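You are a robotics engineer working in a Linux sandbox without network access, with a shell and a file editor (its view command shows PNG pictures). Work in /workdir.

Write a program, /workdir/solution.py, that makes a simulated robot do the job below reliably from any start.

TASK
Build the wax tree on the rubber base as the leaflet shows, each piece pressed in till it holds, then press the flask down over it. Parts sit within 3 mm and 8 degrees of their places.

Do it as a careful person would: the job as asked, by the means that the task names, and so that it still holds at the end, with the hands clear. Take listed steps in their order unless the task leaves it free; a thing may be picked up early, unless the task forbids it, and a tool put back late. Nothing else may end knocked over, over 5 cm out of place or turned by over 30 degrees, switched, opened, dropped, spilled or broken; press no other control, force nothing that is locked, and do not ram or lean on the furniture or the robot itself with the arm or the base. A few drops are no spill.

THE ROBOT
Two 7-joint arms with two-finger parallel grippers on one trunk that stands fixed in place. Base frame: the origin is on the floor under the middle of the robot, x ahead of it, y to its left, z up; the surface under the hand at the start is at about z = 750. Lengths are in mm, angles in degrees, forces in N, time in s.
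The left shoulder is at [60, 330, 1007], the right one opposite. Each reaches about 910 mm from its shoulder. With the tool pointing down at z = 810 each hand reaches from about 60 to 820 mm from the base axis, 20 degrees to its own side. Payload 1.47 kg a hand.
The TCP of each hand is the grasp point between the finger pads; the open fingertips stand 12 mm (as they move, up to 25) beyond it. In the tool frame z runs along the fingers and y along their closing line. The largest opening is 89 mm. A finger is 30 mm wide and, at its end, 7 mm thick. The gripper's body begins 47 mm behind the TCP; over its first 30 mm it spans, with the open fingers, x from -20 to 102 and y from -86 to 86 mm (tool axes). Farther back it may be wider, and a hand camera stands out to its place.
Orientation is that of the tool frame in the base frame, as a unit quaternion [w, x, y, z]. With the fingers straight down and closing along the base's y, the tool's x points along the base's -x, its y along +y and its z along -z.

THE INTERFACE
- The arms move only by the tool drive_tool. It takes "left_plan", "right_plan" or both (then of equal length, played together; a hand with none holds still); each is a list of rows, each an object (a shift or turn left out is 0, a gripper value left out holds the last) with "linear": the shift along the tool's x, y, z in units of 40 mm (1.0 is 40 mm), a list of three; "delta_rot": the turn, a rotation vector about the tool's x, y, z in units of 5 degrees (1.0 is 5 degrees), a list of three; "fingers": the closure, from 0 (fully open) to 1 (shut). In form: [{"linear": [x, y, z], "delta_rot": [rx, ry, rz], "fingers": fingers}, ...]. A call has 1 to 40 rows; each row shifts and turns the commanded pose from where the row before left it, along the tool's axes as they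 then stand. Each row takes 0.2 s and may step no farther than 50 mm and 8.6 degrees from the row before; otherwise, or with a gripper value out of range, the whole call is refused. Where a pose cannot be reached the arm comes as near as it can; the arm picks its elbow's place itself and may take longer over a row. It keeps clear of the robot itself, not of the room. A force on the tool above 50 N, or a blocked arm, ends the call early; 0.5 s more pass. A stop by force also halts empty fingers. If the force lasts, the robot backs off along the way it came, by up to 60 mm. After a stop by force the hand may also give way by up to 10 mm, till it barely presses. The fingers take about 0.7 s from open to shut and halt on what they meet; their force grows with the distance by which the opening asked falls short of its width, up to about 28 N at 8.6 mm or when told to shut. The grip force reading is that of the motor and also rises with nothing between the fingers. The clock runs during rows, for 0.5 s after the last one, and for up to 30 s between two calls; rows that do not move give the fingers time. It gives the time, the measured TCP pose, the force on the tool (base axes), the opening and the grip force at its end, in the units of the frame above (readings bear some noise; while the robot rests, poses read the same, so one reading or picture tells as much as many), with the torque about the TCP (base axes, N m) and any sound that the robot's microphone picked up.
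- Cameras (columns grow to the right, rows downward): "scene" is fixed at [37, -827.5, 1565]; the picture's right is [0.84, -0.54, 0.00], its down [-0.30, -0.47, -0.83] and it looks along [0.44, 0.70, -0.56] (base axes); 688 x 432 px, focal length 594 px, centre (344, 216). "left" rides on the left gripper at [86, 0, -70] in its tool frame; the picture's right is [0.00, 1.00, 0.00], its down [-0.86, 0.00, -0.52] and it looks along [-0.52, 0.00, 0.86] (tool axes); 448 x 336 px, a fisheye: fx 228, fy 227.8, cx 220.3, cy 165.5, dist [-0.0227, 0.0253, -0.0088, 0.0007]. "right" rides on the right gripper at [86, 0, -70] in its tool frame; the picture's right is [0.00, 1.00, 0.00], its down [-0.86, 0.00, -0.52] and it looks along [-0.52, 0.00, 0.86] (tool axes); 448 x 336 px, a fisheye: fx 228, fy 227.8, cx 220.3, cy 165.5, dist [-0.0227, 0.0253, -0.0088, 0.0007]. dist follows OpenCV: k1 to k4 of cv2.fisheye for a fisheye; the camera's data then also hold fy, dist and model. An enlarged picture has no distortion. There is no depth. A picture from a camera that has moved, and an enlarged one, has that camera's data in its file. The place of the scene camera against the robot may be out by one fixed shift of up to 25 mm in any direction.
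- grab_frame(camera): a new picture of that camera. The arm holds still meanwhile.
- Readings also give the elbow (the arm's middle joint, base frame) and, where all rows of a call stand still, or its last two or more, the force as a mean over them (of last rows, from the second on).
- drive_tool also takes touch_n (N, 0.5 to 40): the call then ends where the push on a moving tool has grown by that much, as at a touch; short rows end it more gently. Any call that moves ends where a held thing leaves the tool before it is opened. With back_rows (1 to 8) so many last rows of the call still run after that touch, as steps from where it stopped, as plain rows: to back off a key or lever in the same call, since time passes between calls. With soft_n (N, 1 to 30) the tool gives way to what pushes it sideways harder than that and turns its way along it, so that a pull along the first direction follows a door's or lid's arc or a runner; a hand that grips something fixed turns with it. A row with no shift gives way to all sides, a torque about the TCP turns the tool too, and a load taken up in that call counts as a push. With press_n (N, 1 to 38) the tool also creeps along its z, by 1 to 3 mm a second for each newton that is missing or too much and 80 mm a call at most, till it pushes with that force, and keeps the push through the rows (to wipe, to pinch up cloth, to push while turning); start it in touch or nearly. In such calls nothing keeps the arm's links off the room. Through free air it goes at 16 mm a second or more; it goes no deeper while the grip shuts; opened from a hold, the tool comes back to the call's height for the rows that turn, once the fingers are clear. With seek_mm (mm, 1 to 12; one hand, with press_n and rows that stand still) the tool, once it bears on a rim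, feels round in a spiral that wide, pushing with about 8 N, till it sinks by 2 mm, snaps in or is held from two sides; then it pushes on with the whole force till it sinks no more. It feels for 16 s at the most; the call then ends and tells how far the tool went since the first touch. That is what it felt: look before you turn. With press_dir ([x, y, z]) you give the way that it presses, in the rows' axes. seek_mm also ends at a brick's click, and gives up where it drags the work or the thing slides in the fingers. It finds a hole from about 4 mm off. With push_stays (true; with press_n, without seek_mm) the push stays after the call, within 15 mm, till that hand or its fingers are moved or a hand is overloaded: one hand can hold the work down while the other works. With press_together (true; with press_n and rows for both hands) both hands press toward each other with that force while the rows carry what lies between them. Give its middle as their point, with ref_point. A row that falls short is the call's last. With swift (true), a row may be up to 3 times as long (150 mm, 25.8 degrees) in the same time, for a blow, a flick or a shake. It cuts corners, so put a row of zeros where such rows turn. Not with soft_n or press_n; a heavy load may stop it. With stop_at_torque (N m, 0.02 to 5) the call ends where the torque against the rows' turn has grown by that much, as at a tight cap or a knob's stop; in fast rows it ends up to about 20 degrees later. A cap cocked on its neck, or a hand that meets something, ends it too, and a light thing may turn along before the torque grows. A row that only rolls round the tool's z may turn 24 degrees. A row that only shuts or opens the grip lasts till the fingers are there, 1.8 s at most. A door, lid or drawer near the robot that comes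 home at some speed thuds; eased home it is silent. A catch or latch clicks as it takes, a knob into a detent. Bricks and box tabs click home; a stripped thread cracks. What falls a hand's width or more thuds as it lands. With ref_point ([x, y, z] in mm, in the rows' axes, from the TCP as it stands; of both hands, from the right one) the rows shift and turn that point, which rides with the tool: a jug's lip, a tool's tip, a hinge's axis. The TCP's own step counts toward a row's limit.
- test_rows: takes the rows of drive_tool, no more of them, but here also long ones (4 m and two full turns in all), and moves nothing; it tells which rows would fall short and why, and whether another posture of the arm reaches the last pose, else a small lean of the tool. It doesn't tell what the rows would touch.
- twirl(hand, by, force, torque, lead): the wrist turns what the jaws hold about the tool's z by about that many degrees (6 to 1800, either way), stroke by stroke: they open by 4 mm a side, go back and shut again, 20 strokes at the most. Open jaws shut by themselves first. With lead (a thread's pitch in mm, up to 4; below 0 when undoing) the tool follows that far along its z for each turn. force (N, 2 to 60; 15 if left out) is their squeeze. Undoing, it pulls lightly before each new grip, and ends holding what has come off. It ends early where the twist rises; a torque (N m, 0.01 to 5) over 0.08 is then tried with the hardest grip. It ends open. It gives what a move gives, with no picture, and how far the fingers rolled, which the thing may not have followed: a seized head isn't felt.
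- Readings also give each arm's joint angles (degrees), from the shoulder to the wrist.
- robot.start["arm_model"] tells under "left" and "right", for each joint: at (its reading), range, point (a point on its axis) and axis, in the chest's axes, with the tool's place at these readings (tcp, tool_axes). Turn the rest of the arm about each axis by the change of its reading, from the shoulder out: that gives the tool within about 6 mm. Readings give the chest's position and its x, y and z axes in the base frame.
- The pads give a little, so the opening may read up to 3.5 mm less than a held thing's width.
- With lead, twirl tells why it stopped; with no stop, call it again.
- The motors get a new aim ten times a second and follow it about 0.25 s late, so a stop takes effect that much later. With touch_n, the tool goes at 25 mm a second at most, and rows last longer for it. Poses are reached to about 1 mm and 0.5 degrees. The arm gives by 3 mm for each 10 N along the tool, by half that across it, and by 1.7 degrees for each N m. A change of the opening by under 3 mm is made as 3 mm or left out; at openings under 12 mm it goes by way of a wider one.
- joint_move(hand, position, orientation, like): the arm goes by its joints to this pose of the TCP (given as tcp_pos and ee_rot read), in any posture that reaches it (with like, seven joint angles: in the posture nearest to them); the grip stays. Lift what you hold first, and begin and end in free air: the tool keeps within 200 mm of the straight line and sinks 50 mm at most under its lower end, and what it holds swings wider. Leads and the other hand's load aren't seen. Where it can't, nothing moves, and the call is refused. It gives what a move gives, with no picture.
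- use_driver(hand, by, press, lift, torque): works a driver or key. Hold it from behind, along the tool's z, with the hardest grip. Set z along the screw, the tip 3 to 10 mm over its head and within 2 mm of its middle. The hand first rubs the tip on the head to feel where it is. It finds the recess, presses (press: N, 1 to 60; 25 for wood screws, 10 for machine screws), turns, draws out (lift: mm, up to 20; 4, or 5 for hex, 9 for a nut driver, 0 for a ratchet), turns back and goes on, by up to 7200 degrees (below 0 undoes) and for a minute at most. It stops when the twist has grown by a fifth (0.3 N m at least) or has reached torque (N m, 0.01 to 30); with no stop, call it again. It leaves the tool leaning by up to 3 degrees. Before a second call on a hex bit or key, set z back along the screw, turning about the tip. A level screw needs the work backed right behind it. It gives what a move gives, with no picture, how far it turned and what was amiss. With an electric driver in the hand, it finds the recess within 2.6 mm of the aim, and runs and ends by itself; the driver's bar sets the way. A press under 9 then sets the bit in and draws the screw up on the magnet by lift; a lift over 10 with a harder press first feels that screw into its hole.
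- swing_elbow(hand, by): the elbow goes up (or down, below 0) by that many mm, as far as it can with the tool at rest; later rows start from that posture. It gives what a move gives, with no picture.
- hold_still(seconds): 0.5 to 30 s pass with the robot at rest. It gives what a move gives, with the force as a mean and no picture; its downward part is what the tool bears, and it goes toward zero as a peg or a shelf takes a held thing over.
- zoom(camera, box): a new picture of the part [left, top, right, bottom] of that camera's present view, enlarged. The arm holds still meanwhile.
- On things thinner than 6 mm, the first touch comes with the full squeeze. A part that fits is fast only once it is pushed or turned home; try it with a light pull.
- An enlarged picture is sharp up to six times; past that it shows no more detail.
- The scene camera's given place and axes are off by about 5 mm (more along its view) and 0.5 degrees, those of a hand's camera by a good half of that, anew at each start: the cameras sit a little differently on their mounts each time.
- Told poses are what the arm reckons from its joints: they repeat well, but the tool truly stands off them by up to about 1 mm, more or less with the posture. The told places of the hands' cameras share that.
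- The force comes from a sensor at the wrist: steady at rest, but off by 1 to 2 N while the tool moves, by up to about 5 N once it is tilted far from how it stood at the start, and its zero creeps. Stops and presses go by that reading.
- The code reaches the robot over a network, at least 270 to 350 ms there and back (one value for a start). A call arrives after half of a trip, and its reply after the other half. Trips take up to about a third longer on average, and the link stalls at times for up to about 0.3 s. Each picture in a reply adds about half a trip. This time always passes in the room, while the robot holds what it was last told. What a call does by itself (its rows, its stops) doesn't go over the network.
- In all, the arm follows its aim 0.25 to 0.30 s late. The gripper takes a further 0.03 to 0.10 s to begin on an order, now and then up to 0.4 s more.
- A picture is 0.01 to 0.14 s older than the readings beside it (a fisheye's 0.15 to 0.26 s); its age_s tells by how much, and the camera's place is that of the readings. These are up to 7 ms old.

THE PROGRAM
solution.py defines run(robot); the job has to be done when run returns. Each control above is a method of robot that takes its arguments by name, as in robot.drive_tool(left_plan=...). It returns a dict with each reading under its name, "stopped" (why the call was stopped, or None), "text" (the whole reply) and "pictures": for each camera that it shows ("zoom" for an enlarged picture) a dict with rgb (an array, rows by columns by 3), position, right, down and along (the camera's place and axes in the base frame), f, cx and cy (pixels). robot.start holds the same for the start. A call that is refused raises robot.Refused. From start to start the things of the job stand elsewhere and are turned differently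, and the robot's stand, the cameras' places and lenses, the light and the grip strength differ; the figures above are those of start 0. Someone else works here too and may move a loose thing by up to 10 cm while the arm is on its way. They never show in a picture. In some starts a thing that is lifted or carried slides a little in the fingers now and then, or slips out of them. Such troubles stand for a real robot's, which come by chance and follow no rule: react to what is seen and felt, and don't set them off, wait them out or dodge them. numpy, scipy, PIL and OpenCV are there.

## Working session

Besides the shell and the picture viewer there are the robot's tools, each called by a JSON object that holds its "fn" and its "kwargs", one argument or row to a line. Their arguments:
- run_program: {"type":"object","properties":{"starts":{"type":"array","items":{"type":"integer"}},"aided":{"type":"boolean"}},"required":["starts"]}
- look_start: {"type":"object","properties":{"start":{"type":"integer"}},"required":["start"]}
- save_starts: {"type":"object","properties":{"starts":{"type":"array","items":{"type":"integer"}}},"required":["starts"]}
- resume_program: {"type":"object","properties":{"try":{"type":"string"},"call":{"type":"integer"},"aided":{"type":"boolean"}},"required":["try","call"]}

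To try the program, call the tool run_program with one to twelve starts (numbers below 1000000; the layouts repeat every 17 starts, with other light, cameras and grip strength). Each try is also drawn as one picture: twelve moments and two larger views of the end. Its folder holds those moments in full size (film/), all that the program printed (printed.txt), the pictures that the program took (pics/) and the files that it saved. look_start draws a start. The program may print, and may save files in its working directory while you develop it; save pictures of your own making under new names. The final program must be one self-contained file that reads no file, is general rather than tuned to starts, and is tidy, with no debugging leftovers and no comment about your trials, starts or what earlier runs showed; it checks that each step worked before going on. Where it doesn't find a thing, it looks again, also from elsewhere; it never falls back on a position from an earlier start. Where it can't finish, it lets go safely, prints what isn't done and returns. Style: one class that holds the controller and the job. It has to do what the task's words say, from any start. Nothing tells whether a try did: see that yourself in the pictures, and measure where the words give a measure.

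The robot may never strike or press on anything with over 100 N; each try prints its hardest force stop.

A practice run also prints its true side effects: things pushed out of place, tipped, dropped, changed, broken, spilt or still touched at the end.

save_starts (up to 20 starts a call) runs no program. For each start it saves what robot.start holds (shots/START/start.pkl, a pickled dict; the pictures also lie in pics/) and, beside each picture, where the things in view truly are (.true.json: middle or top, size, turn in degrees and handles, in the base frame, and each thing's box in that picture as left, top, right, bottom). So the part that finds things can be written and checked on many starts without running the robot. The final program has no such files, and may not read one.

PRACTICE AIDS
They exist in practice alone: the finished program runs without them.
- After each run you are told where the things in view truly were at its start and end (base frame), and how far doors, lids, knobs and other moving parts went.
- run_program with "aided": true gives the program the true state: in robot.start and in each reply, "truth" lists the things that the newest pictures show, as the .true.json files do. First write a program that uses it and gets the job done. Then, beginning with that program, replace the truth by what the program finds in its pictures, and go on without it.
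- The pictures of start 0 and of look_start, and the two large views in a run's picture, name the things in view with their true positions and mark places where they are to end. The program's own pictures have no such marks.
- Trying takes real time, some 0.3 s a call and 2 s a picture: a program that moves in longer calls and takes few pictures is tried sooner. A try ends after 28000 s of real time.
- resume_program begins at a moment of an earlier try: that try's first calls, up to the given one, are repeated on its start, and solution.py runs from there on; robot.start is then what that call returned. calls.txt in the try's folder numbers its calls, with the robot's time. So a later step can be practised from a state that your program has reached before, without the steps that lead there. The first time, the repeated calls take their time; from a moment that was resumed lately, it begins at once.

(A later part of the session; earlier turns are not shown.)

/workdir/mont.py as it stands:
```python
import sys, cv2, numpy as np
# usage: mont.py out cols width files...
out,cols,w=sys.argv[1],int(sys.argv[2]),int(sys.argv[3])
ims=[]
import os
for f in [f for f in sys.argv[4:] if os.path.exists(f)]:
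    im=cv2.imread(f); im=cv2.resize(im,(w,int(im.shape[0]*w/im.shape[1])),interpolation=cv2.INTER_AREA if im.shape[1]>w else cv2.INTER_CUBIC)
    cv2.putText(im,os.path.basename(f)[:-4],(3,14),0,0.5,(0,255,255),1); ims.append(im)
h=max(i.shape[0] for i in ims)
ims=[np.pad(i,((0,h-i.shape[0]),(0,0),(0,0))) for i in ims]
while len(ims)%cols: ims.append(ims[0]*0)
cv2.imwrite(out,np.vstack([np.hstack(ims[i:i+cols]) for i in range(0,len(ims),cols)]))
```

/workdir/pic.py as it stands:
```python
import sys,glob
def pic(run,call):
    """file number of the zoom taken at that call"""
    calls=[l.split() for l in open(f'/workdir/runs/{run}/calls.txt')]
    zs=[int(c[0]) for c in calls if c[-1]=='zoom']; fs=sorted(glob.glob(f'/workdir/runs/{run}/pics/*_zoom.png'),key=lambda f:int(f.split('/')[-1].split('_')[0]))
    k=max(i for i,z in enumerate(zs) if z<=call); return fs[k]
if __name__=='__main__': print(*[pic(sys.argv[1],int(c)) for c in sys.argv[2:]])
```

View /workdir/v/m.jpg

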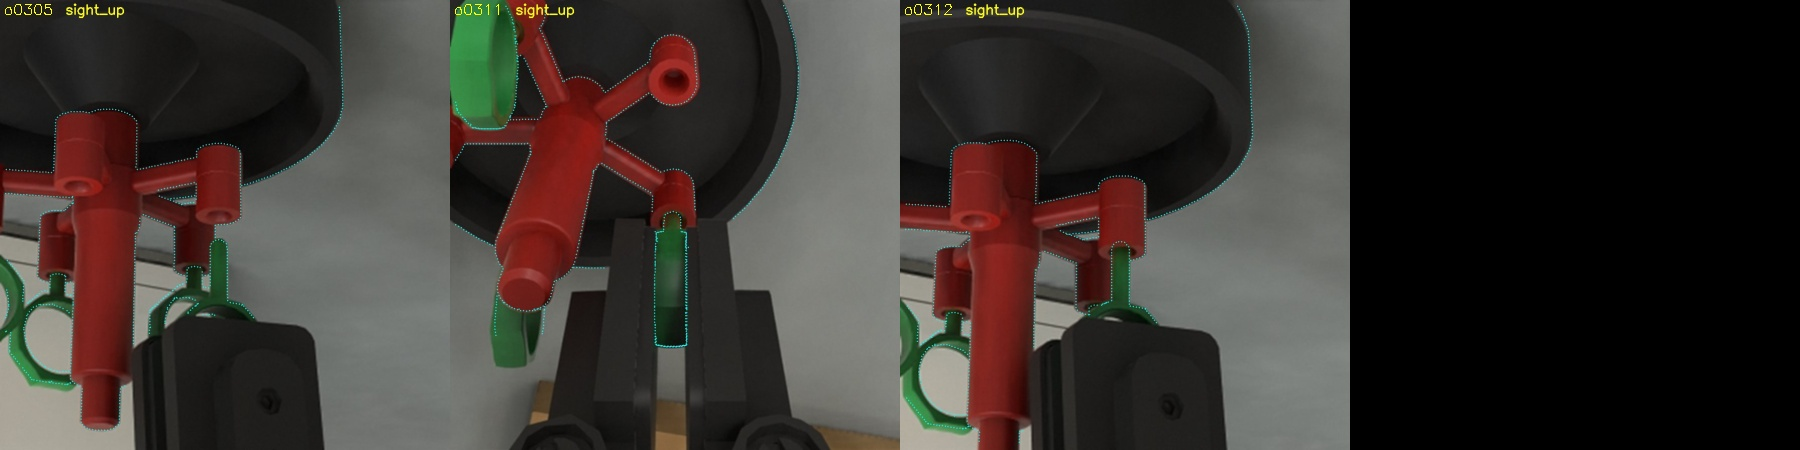

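```bash
cd /workdir && awk -F'[][ ]' '$2>=583 && $2<=625' runs/024_start5/log.txt | cut -c1-170; sed -n '590,594p' runs/024_start5/log2.txt; ls runs/024_start5/o0{44,45,58,59,62}*.jpg | xargs -n1 basename | tr '\n' ' '; python3 mont.py v/m.jpg 4 450 runs/024_start5/o0{446,448,588,590,623,624}.jpg $(python3 pic.py 024_start5 440 600)
```

```text
[588 1057]   fit sight_thing | m0.99 n276 -0.4 0.5 -0.3 1.3 -12.5 1.3
[590 1061]   fit sight_thing | m0.99 n267 0.2 0.3 -0.5 -0.1 -0.2 -0.1
[592 1066]    touch row 7 
[592 1066]   lower True l [ 443.4 -117.3  777. ] o27.7 F[ 0.1  0.1 -0.6] (0s)
[593 1068]  pick True l [ 444.1 -118.2  781.8] o10.6 F[-0.4  1.3  5.7] (7s)
[594 1069]   !! stopped drive_tool stopped in row 1 (left hand): the held thing left the tool; the commanded pose is now the measured one
[594 1069]  lift !! False l [ 444.6 -118.9  782.6] o0.0 F[0.3 0.1 0.2] (0s)
[594 1069] move !! False l [ 444.6 -118.9  782.6] o0.0 F[0.3 0.1 0.2] (7s)
[596 1072] recover None l [ 443.3 -121.7  812.5] o23.9 F[ 0.1  0.3 -1.4] (1s)
[596 1072] === part 11 signet
[602 1083] locate  signet [ 689.7 -189.9  754. ] tilt 83 s0.87 m0.99 (3s)
[602 1083] route  signet seat 11 grasps right room 3.5 6.0 ease 19 z[ 0.2  1.  -0.1] take[12 47  0 78  0 53 42] put[  45   64  -35   73  132   74 -125] (5s)
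[607 1097]   fit sight_thing | m0.99 n290 0.1 1.2 -0.5 1.0 2.3 0.0
[609 1100]   fit sight_thing | m0.99 n275 -0.2 0.4 -1.0 -0.1 0.0 -0.0
[611 1105]    touch row 8 
[611 1105]   lower True r [ 697.  -191.8  775. ] o27.7 F[ 1.1  0.  -0.3] (0s)
[612 1106]  pick True r [ 697.1 -191.8  775.2] o20.1 F[ 1.3  0.1 -0.2] (5s)
[614 1108]   fit examine | m0.89 n288 -0.6 -0.1 1.3 1.0 -0.2 -0.0
[614 1108]  lift True r [ 695.7 -191.6  800. ] o20.1 F[ 1.1  0.  -0.8] (1s)
[615 1112]   !! REFUSED joint_move it found no way there; nothing moved
[618 1118]   fit tree_stays | m0.88 n216 -2.3 -1.6 -0.0 -0.0 -0.0 -0.9
[622 1128]   watch None watching eye [ 57.1 215.3  94.3] (3s)
[624 1128]   fit sight_up | m0.76 n1347 0.5 1.2 0.0 0.0 -0.0 0.1 | m0.99 n323 0.8 0.3 -0.9 0.2 -0.4 0.3
[624 1128]  insert !! False r [695.4 129.9 895.8] o20.1 F[ 0.9  0.2 -0.7] (10s)
590 zoom 
591 drive_tool l [443.4, -117.1, 777.8] o27.7 F[0.6, 0.0, -1.0] M[0.0, 0.09, 0.0] 
592 drive_tool l [443.4, -117.3, 777.0] o27.7 F[0.1, 0.1, -0.6] M[0.02, 0.03, 0.0] 
593 drive_tool l [444.1, -118.2, 781.8] o10.6 F[-0.4, 1.3, 5.7] M[0.14, 0.11, -0.04] 
594 drive_tool l [444.6, -118.9, 782.6] o0.0 F[0.3, 0.1, 0.2] M[0.01, 0.07, 0.02] 
o0446.jpg o0448.jpg o0588.jpg o0590.jpg o0623.jpg o0624.jpg o0626.jpg ls: cannot access 'runs/024_start5/o045*.jpg': No such file or directory
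```

View /workdir/v/m.jpg

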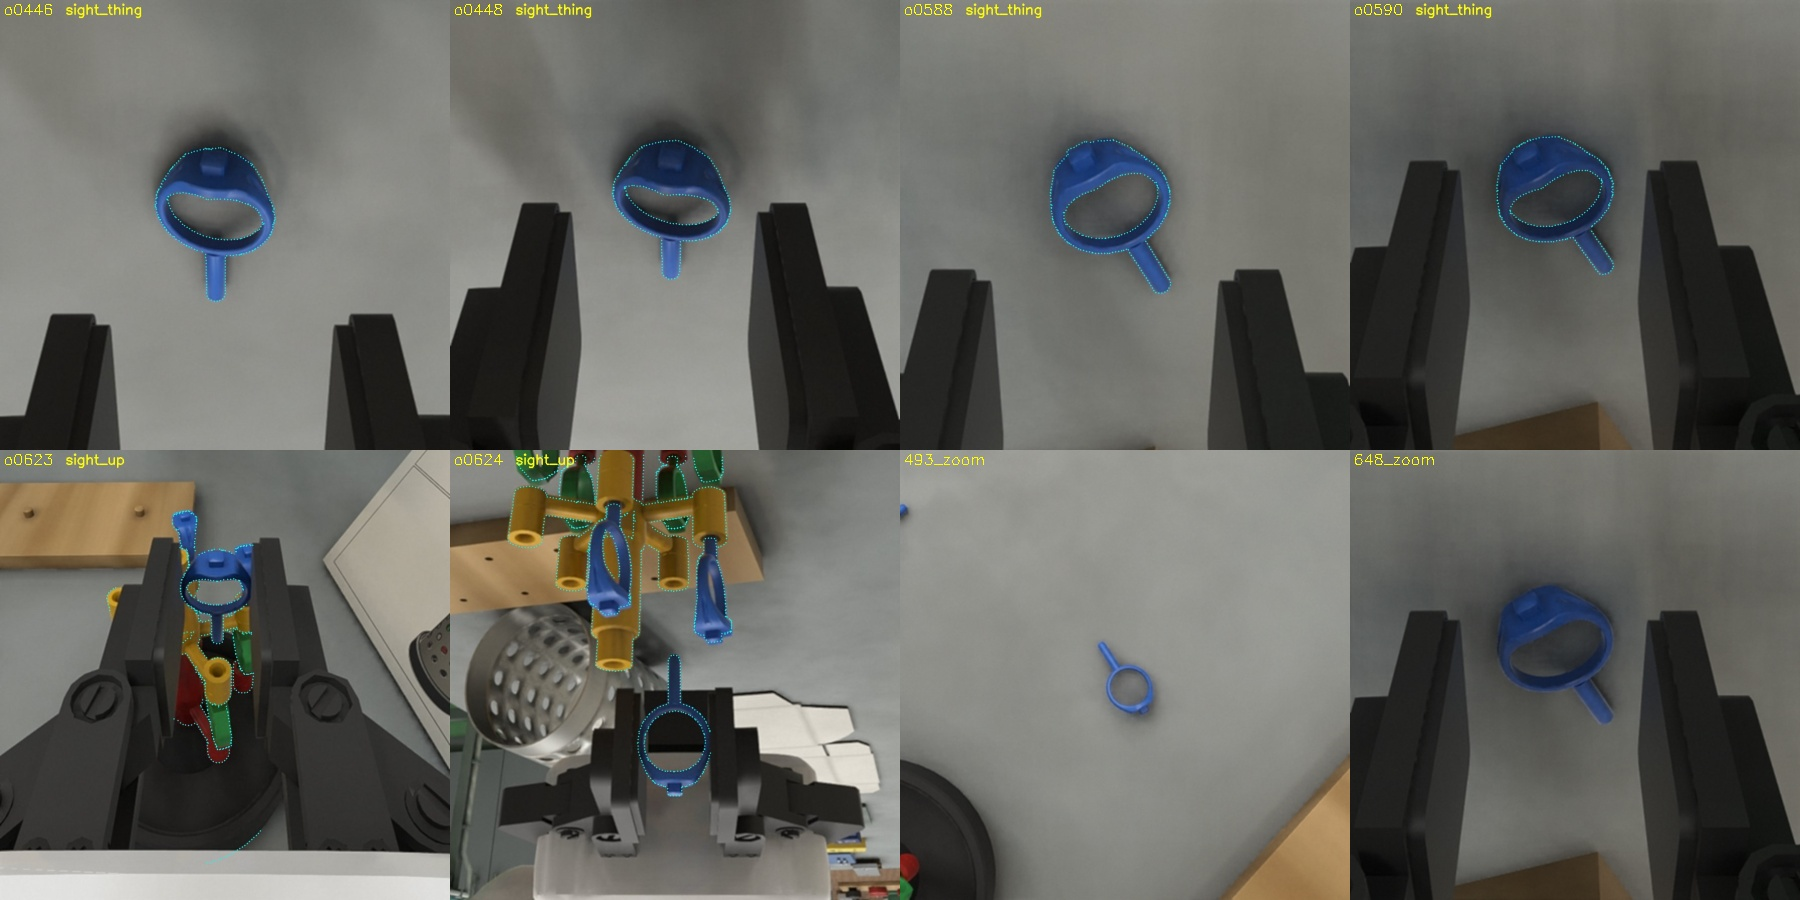

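```bash
cd /workdir && wc -l src/* && ls runs | tail
```

```text
   75 src/a_geo.py
   94 src/b_shapes.py
  206 src/c_vision.py
  224 src/c_vision2.py
  172 src/d_arm.py
   99 src/d_grasp.py
  152 src/e1_control.py
  167 src/e2_map.py
  135 src/e3_plan.py
  216 src/e4_handle.py
  105 src/e5_job.py
 1645 total
020_start0
021_start0
022_start1
022_start2
022_start3
023_start1
023_start4
023_start5
024_start1
024_start5
```

```bash
cd /workdir && cat src/a_geo.py src/b_shapes.py
```

```text
"""Builds the wax tree of the leaflet on its rubber base and presses the flask down over it."""
import itertools
from types import SimpleNamespace as Record

import cv2
import numpy as np
from scipy.linalg import block_diag
from scipy.spatial import ConvexHull, cKDTree
from scipy.spatial.transform import Rotation

X, Y, Z = np.eye(3)


# ---------------------------------------------------------------- poses (4 x 4 matrices, mm)

def unit(vector):
    return np.asarray(vector, float) / np.linalg.norm(vector)


def frame(rotation=np.eye(3), origin=(0, 0, 0)):
    pose = np.eye(4)
    pose[:3, :3], pose[:3, 3] = rotation, origin
    return pose


def shift(vector):
    return frame(origin=vector)


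def turn(axis, degrees):
    return frame(Rotation.from_rotvec(np.radians(degrees) * np.asarray(axis, float)).as_matrix())


def inverse(pose):
    return frame(pose[:3, :3].T, -pose[:3, :3].T @ pose[:3, 3])


def apply(pose, points):
    return np.asarray(points, float) @ pose[:3, :3].T + pose[:3, 3]


def difference(start, end):
    """The shift (mm) and rotation vector (degrees), in base axes, from one pose to another."""
    spin = Rotation.from_matrix(end[:3, :3] @ start[:3, :3].T).as_rotvec(degrees=True)
    return np.r_[end[:3, 3] - start[:3, 3], spin]


def nudged(pose, change):
    """The pose after a shift and a turn about its own origin, both in base axes."""
    spin = Rotation.from_rotvec(change[3:], degrees=True).as_matrix()
    return frame(spin @ pose[:3, :3], pose[:3, 3] + change[:3])


def upright(pose, origin):
    """The pose without its tilt, at another origin."""
    return shift(origin) @ turn(Z, heading(pose[:3, 0]))


def between(low, high):
    """A pose straight over the low one, on the way up to the high one."""
    return shift(0.5 * (high[2, 3] - low[2, 3]) * Z) @ low


def heading(vector):
    return np.degrees(np.arctan2(vector[1], vector[0]))


def angle_between(first, second):
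    return np.degrees(np.arccos(np.clip(unit(first) @ unit(second), -1, 1)))


def wrapped(degrees, period=360):
    return (degrees + period / 2) % period - period / 2


# ---------------------------------------------------------------- shapes (z up the axis; rings lie in y-z)

TABLE = 750.0
BOARD_HEIGHT = 14.0
RING_CENTRE = 23.7
RING_RADIUS = 10.2
CUP_CIRCLE = 27.0
CUP_HEIGHT = 14.5
PEG_DEPTH = 9.0
FLASK_RADIUS = 44.5
FLASK_LENGTH = 150.0
FLASK_ENDS = [np.eye(4), shift(FLASK_LENGTH * Z) @ turn(X, 180)]
FLASK_BAND = 22.0
FLASK_HOLES = 14
FLASK_HOLE_PITCH = 21.2
LEAFLET_WIDTH = 420.0
LEAFLET_LEAN = 20.0
LEAFLET_BOX = np.array([(-8, -215, -5), (5, 215, 310)])


def lathed(profile, sides=20):
    """The corners of a solid of revolution with this (radius, height) profile."""
    angles = np.linspace(0, 2 * np.pi, sides, endpoint=False)
    return np.array([(r * np.cos(a), r * np.sin(a), z) for r, z in profile for a in angles])


def thinned(points, spacing):
    return points[np.unique(np.round(points / spacing), axis=0, return_index=True)[1]]


def lathed_skin(profile, spacing):
    """Points all over a surface of revolution."""
    rings = [spot for start, end in zip(profile, profile[1:])
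             for spot in np.linspace(start, end, int(np.hypot(*np.subtract(end, start)) / spacing) + 2)]
    return np.vstack([lathed([spot], int(2 * np.pi * spot[0] / spacing) + 1) for spot in rings])


def solid(colour, pieces, skin=None, period=1):
    """A shape made of convex pieces, the same after each period of turn; a gripper has to keep clear of its skin."""
    ends = np.cumsum([len(piece) for piece in pieces])
    if skin is None:
        edges = np.vstack([piece[ConvexHull(piece).simplices[:, pair]] for piece in pieces for pair in ([0, 1], [1, 2], [2, 0])])
        skin = thinned(np.linspace(edges[:, 0], edges[:, 1], 20).reshape(-1, 3), 1.8)
    return Record(colour=colour, points=np.vstack(pieces), skin=skin, period=period, middle=np.vstack(pieces)[:, 2].max() / 2 * Z,
                  pieces=[np.arange(end - len(piece), end) for end, piece in zip(ends, pieces)])


def sunk(shape, depth):
    """What shows of a shape whose lower end is in a hole."""
    return Record(**{**vars(shape), 'points': np.maximum(shape.points, [-np.inf, -np.inf, depth])})


def tier_shape(colour, shoulder, top):
    pieces = [lathed([(7.28, 0), (7.28, 12)]), lathed([(6.42, 12), (6.42, shoulder - 0.5), (5.9, shoulder)]), lathed(top)]
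    cup = lathed([(4.67, 0), (4.67, CUP_HEIGHT)]) + CUP_CIRCLE * X
    arm = lathed([(2.63, 5), (2.63, CUP_CIRCLE - 2)], 10)[:, ::-1] + 2.9 * Z
    return solid(colour, pieces + [apply(turn(Z, 72 * k), piece) for k in range(5) for piece in (cup, arm)], period=72)


def ring_shape(colour, bore, sections, extras=()):
    """A ring on its peg; a section is its angle from the peg, half width, outer radius and bevel."""
    def section(angle):
        half, outer, bevel = (np.interp(abs(angle), *np.array(sections).T[[0, column]]) for column in (1, 2, 3))
        way = np.array([0, np.sin(np.radians(angle)), -np.cos(np.radians(angle))])
        return [side * x * X + r * way + RING_CENTRE * Z
                for side in (1, -1) for x, r in ((half, bore), (half, outer - bevel), (0.4 * half, outer))]
    angles = np.linspace(-180, 180, 17 if len(sections) > 6 else 25)
    pieces = [np.array(section(start) + section(end)) for start, end in zip(angles, angles[1:])]
    return solid(colour, pieces + [lathed([(1.05, 0), (1.75, 0.8), (1.75, RING_CENTRE - 9.5)], 12), *extras], period=180)


def box_corners(low, high):
    return np.array([(x, y, z) for x in (low[0], high[0]) for y in (low[1], high[1]) for z in (low[2], high[2])], float)


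SHAPES = {
    'base': solid('black', [lathed([(51.9, 0), (51.9, 21.2)], 48), lathed([(19, 6), (8, 24)])],
                  lathed_skin([(52, 0), (52, 21.2), (45, 21.2), (45, 6), (19, 6), (8, 24), (4, 24)], 3)),
    'stem': solid('red', [lathed([(2.75, 0), (3.9, 1), (3.9, 16.5)]),
                          lathed([(5.65, 16.5), (6.25, 17.1), (6.25, 29.4), (5.65, 30)]),
                          lathed([(3.9, 30), (3.9, 39), (2.75, 40)])]),
    'red tier': tier_shape('red', 46.4, [(3.93, 46.4), (3.93, 55.2), (3.1, 56)]),
    'yellow tier': tier_shape('yellow', 38, [(4.7, 38), (4.7, 46.2)]),
    'band': ring_shape('green', 8.75, [(22.5 * k, 2.7, 10.8 if k % 2 else 10.0, 0.25) for k in range(9)]),
    'signet': ring_shape('blue', 8.55, [(0, 1.3, 10.2, 0.45), (90, 1.4, 10.2, 0.5), (120, 1.65, 10.3, 0.5),
                                        (150, 3.2, 11.45, 0.3), (180, 4.95, 10.85, 0.3)],
                         [box_corners((-1.8, -1.8, 34), (1.8, 1.8, 36.8))]),
    'dome': ring_shape('pink', 8.36, [(0, 1.6, 10.2, 0.3), (45, 1.7, 10.2, 0.3), (90, 2.2, 10.35, 0.5),
                                      (120, 3.3, 10.75, 0.5), (150, 5.4, 11.35, 1.1), (180, 6.0, 11.7, 1.1)]),
    'flask': solid('grey', [lathed([(FLASK_RADIUS, 0), (FLASK_RADIUS, FLASK_LENGTH)], 48)],
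                   lathed_skin([(FLASK_RADIUS, 0), (FLASK_RADIUS, FLASK_LENGTH)], 5)),
}
```

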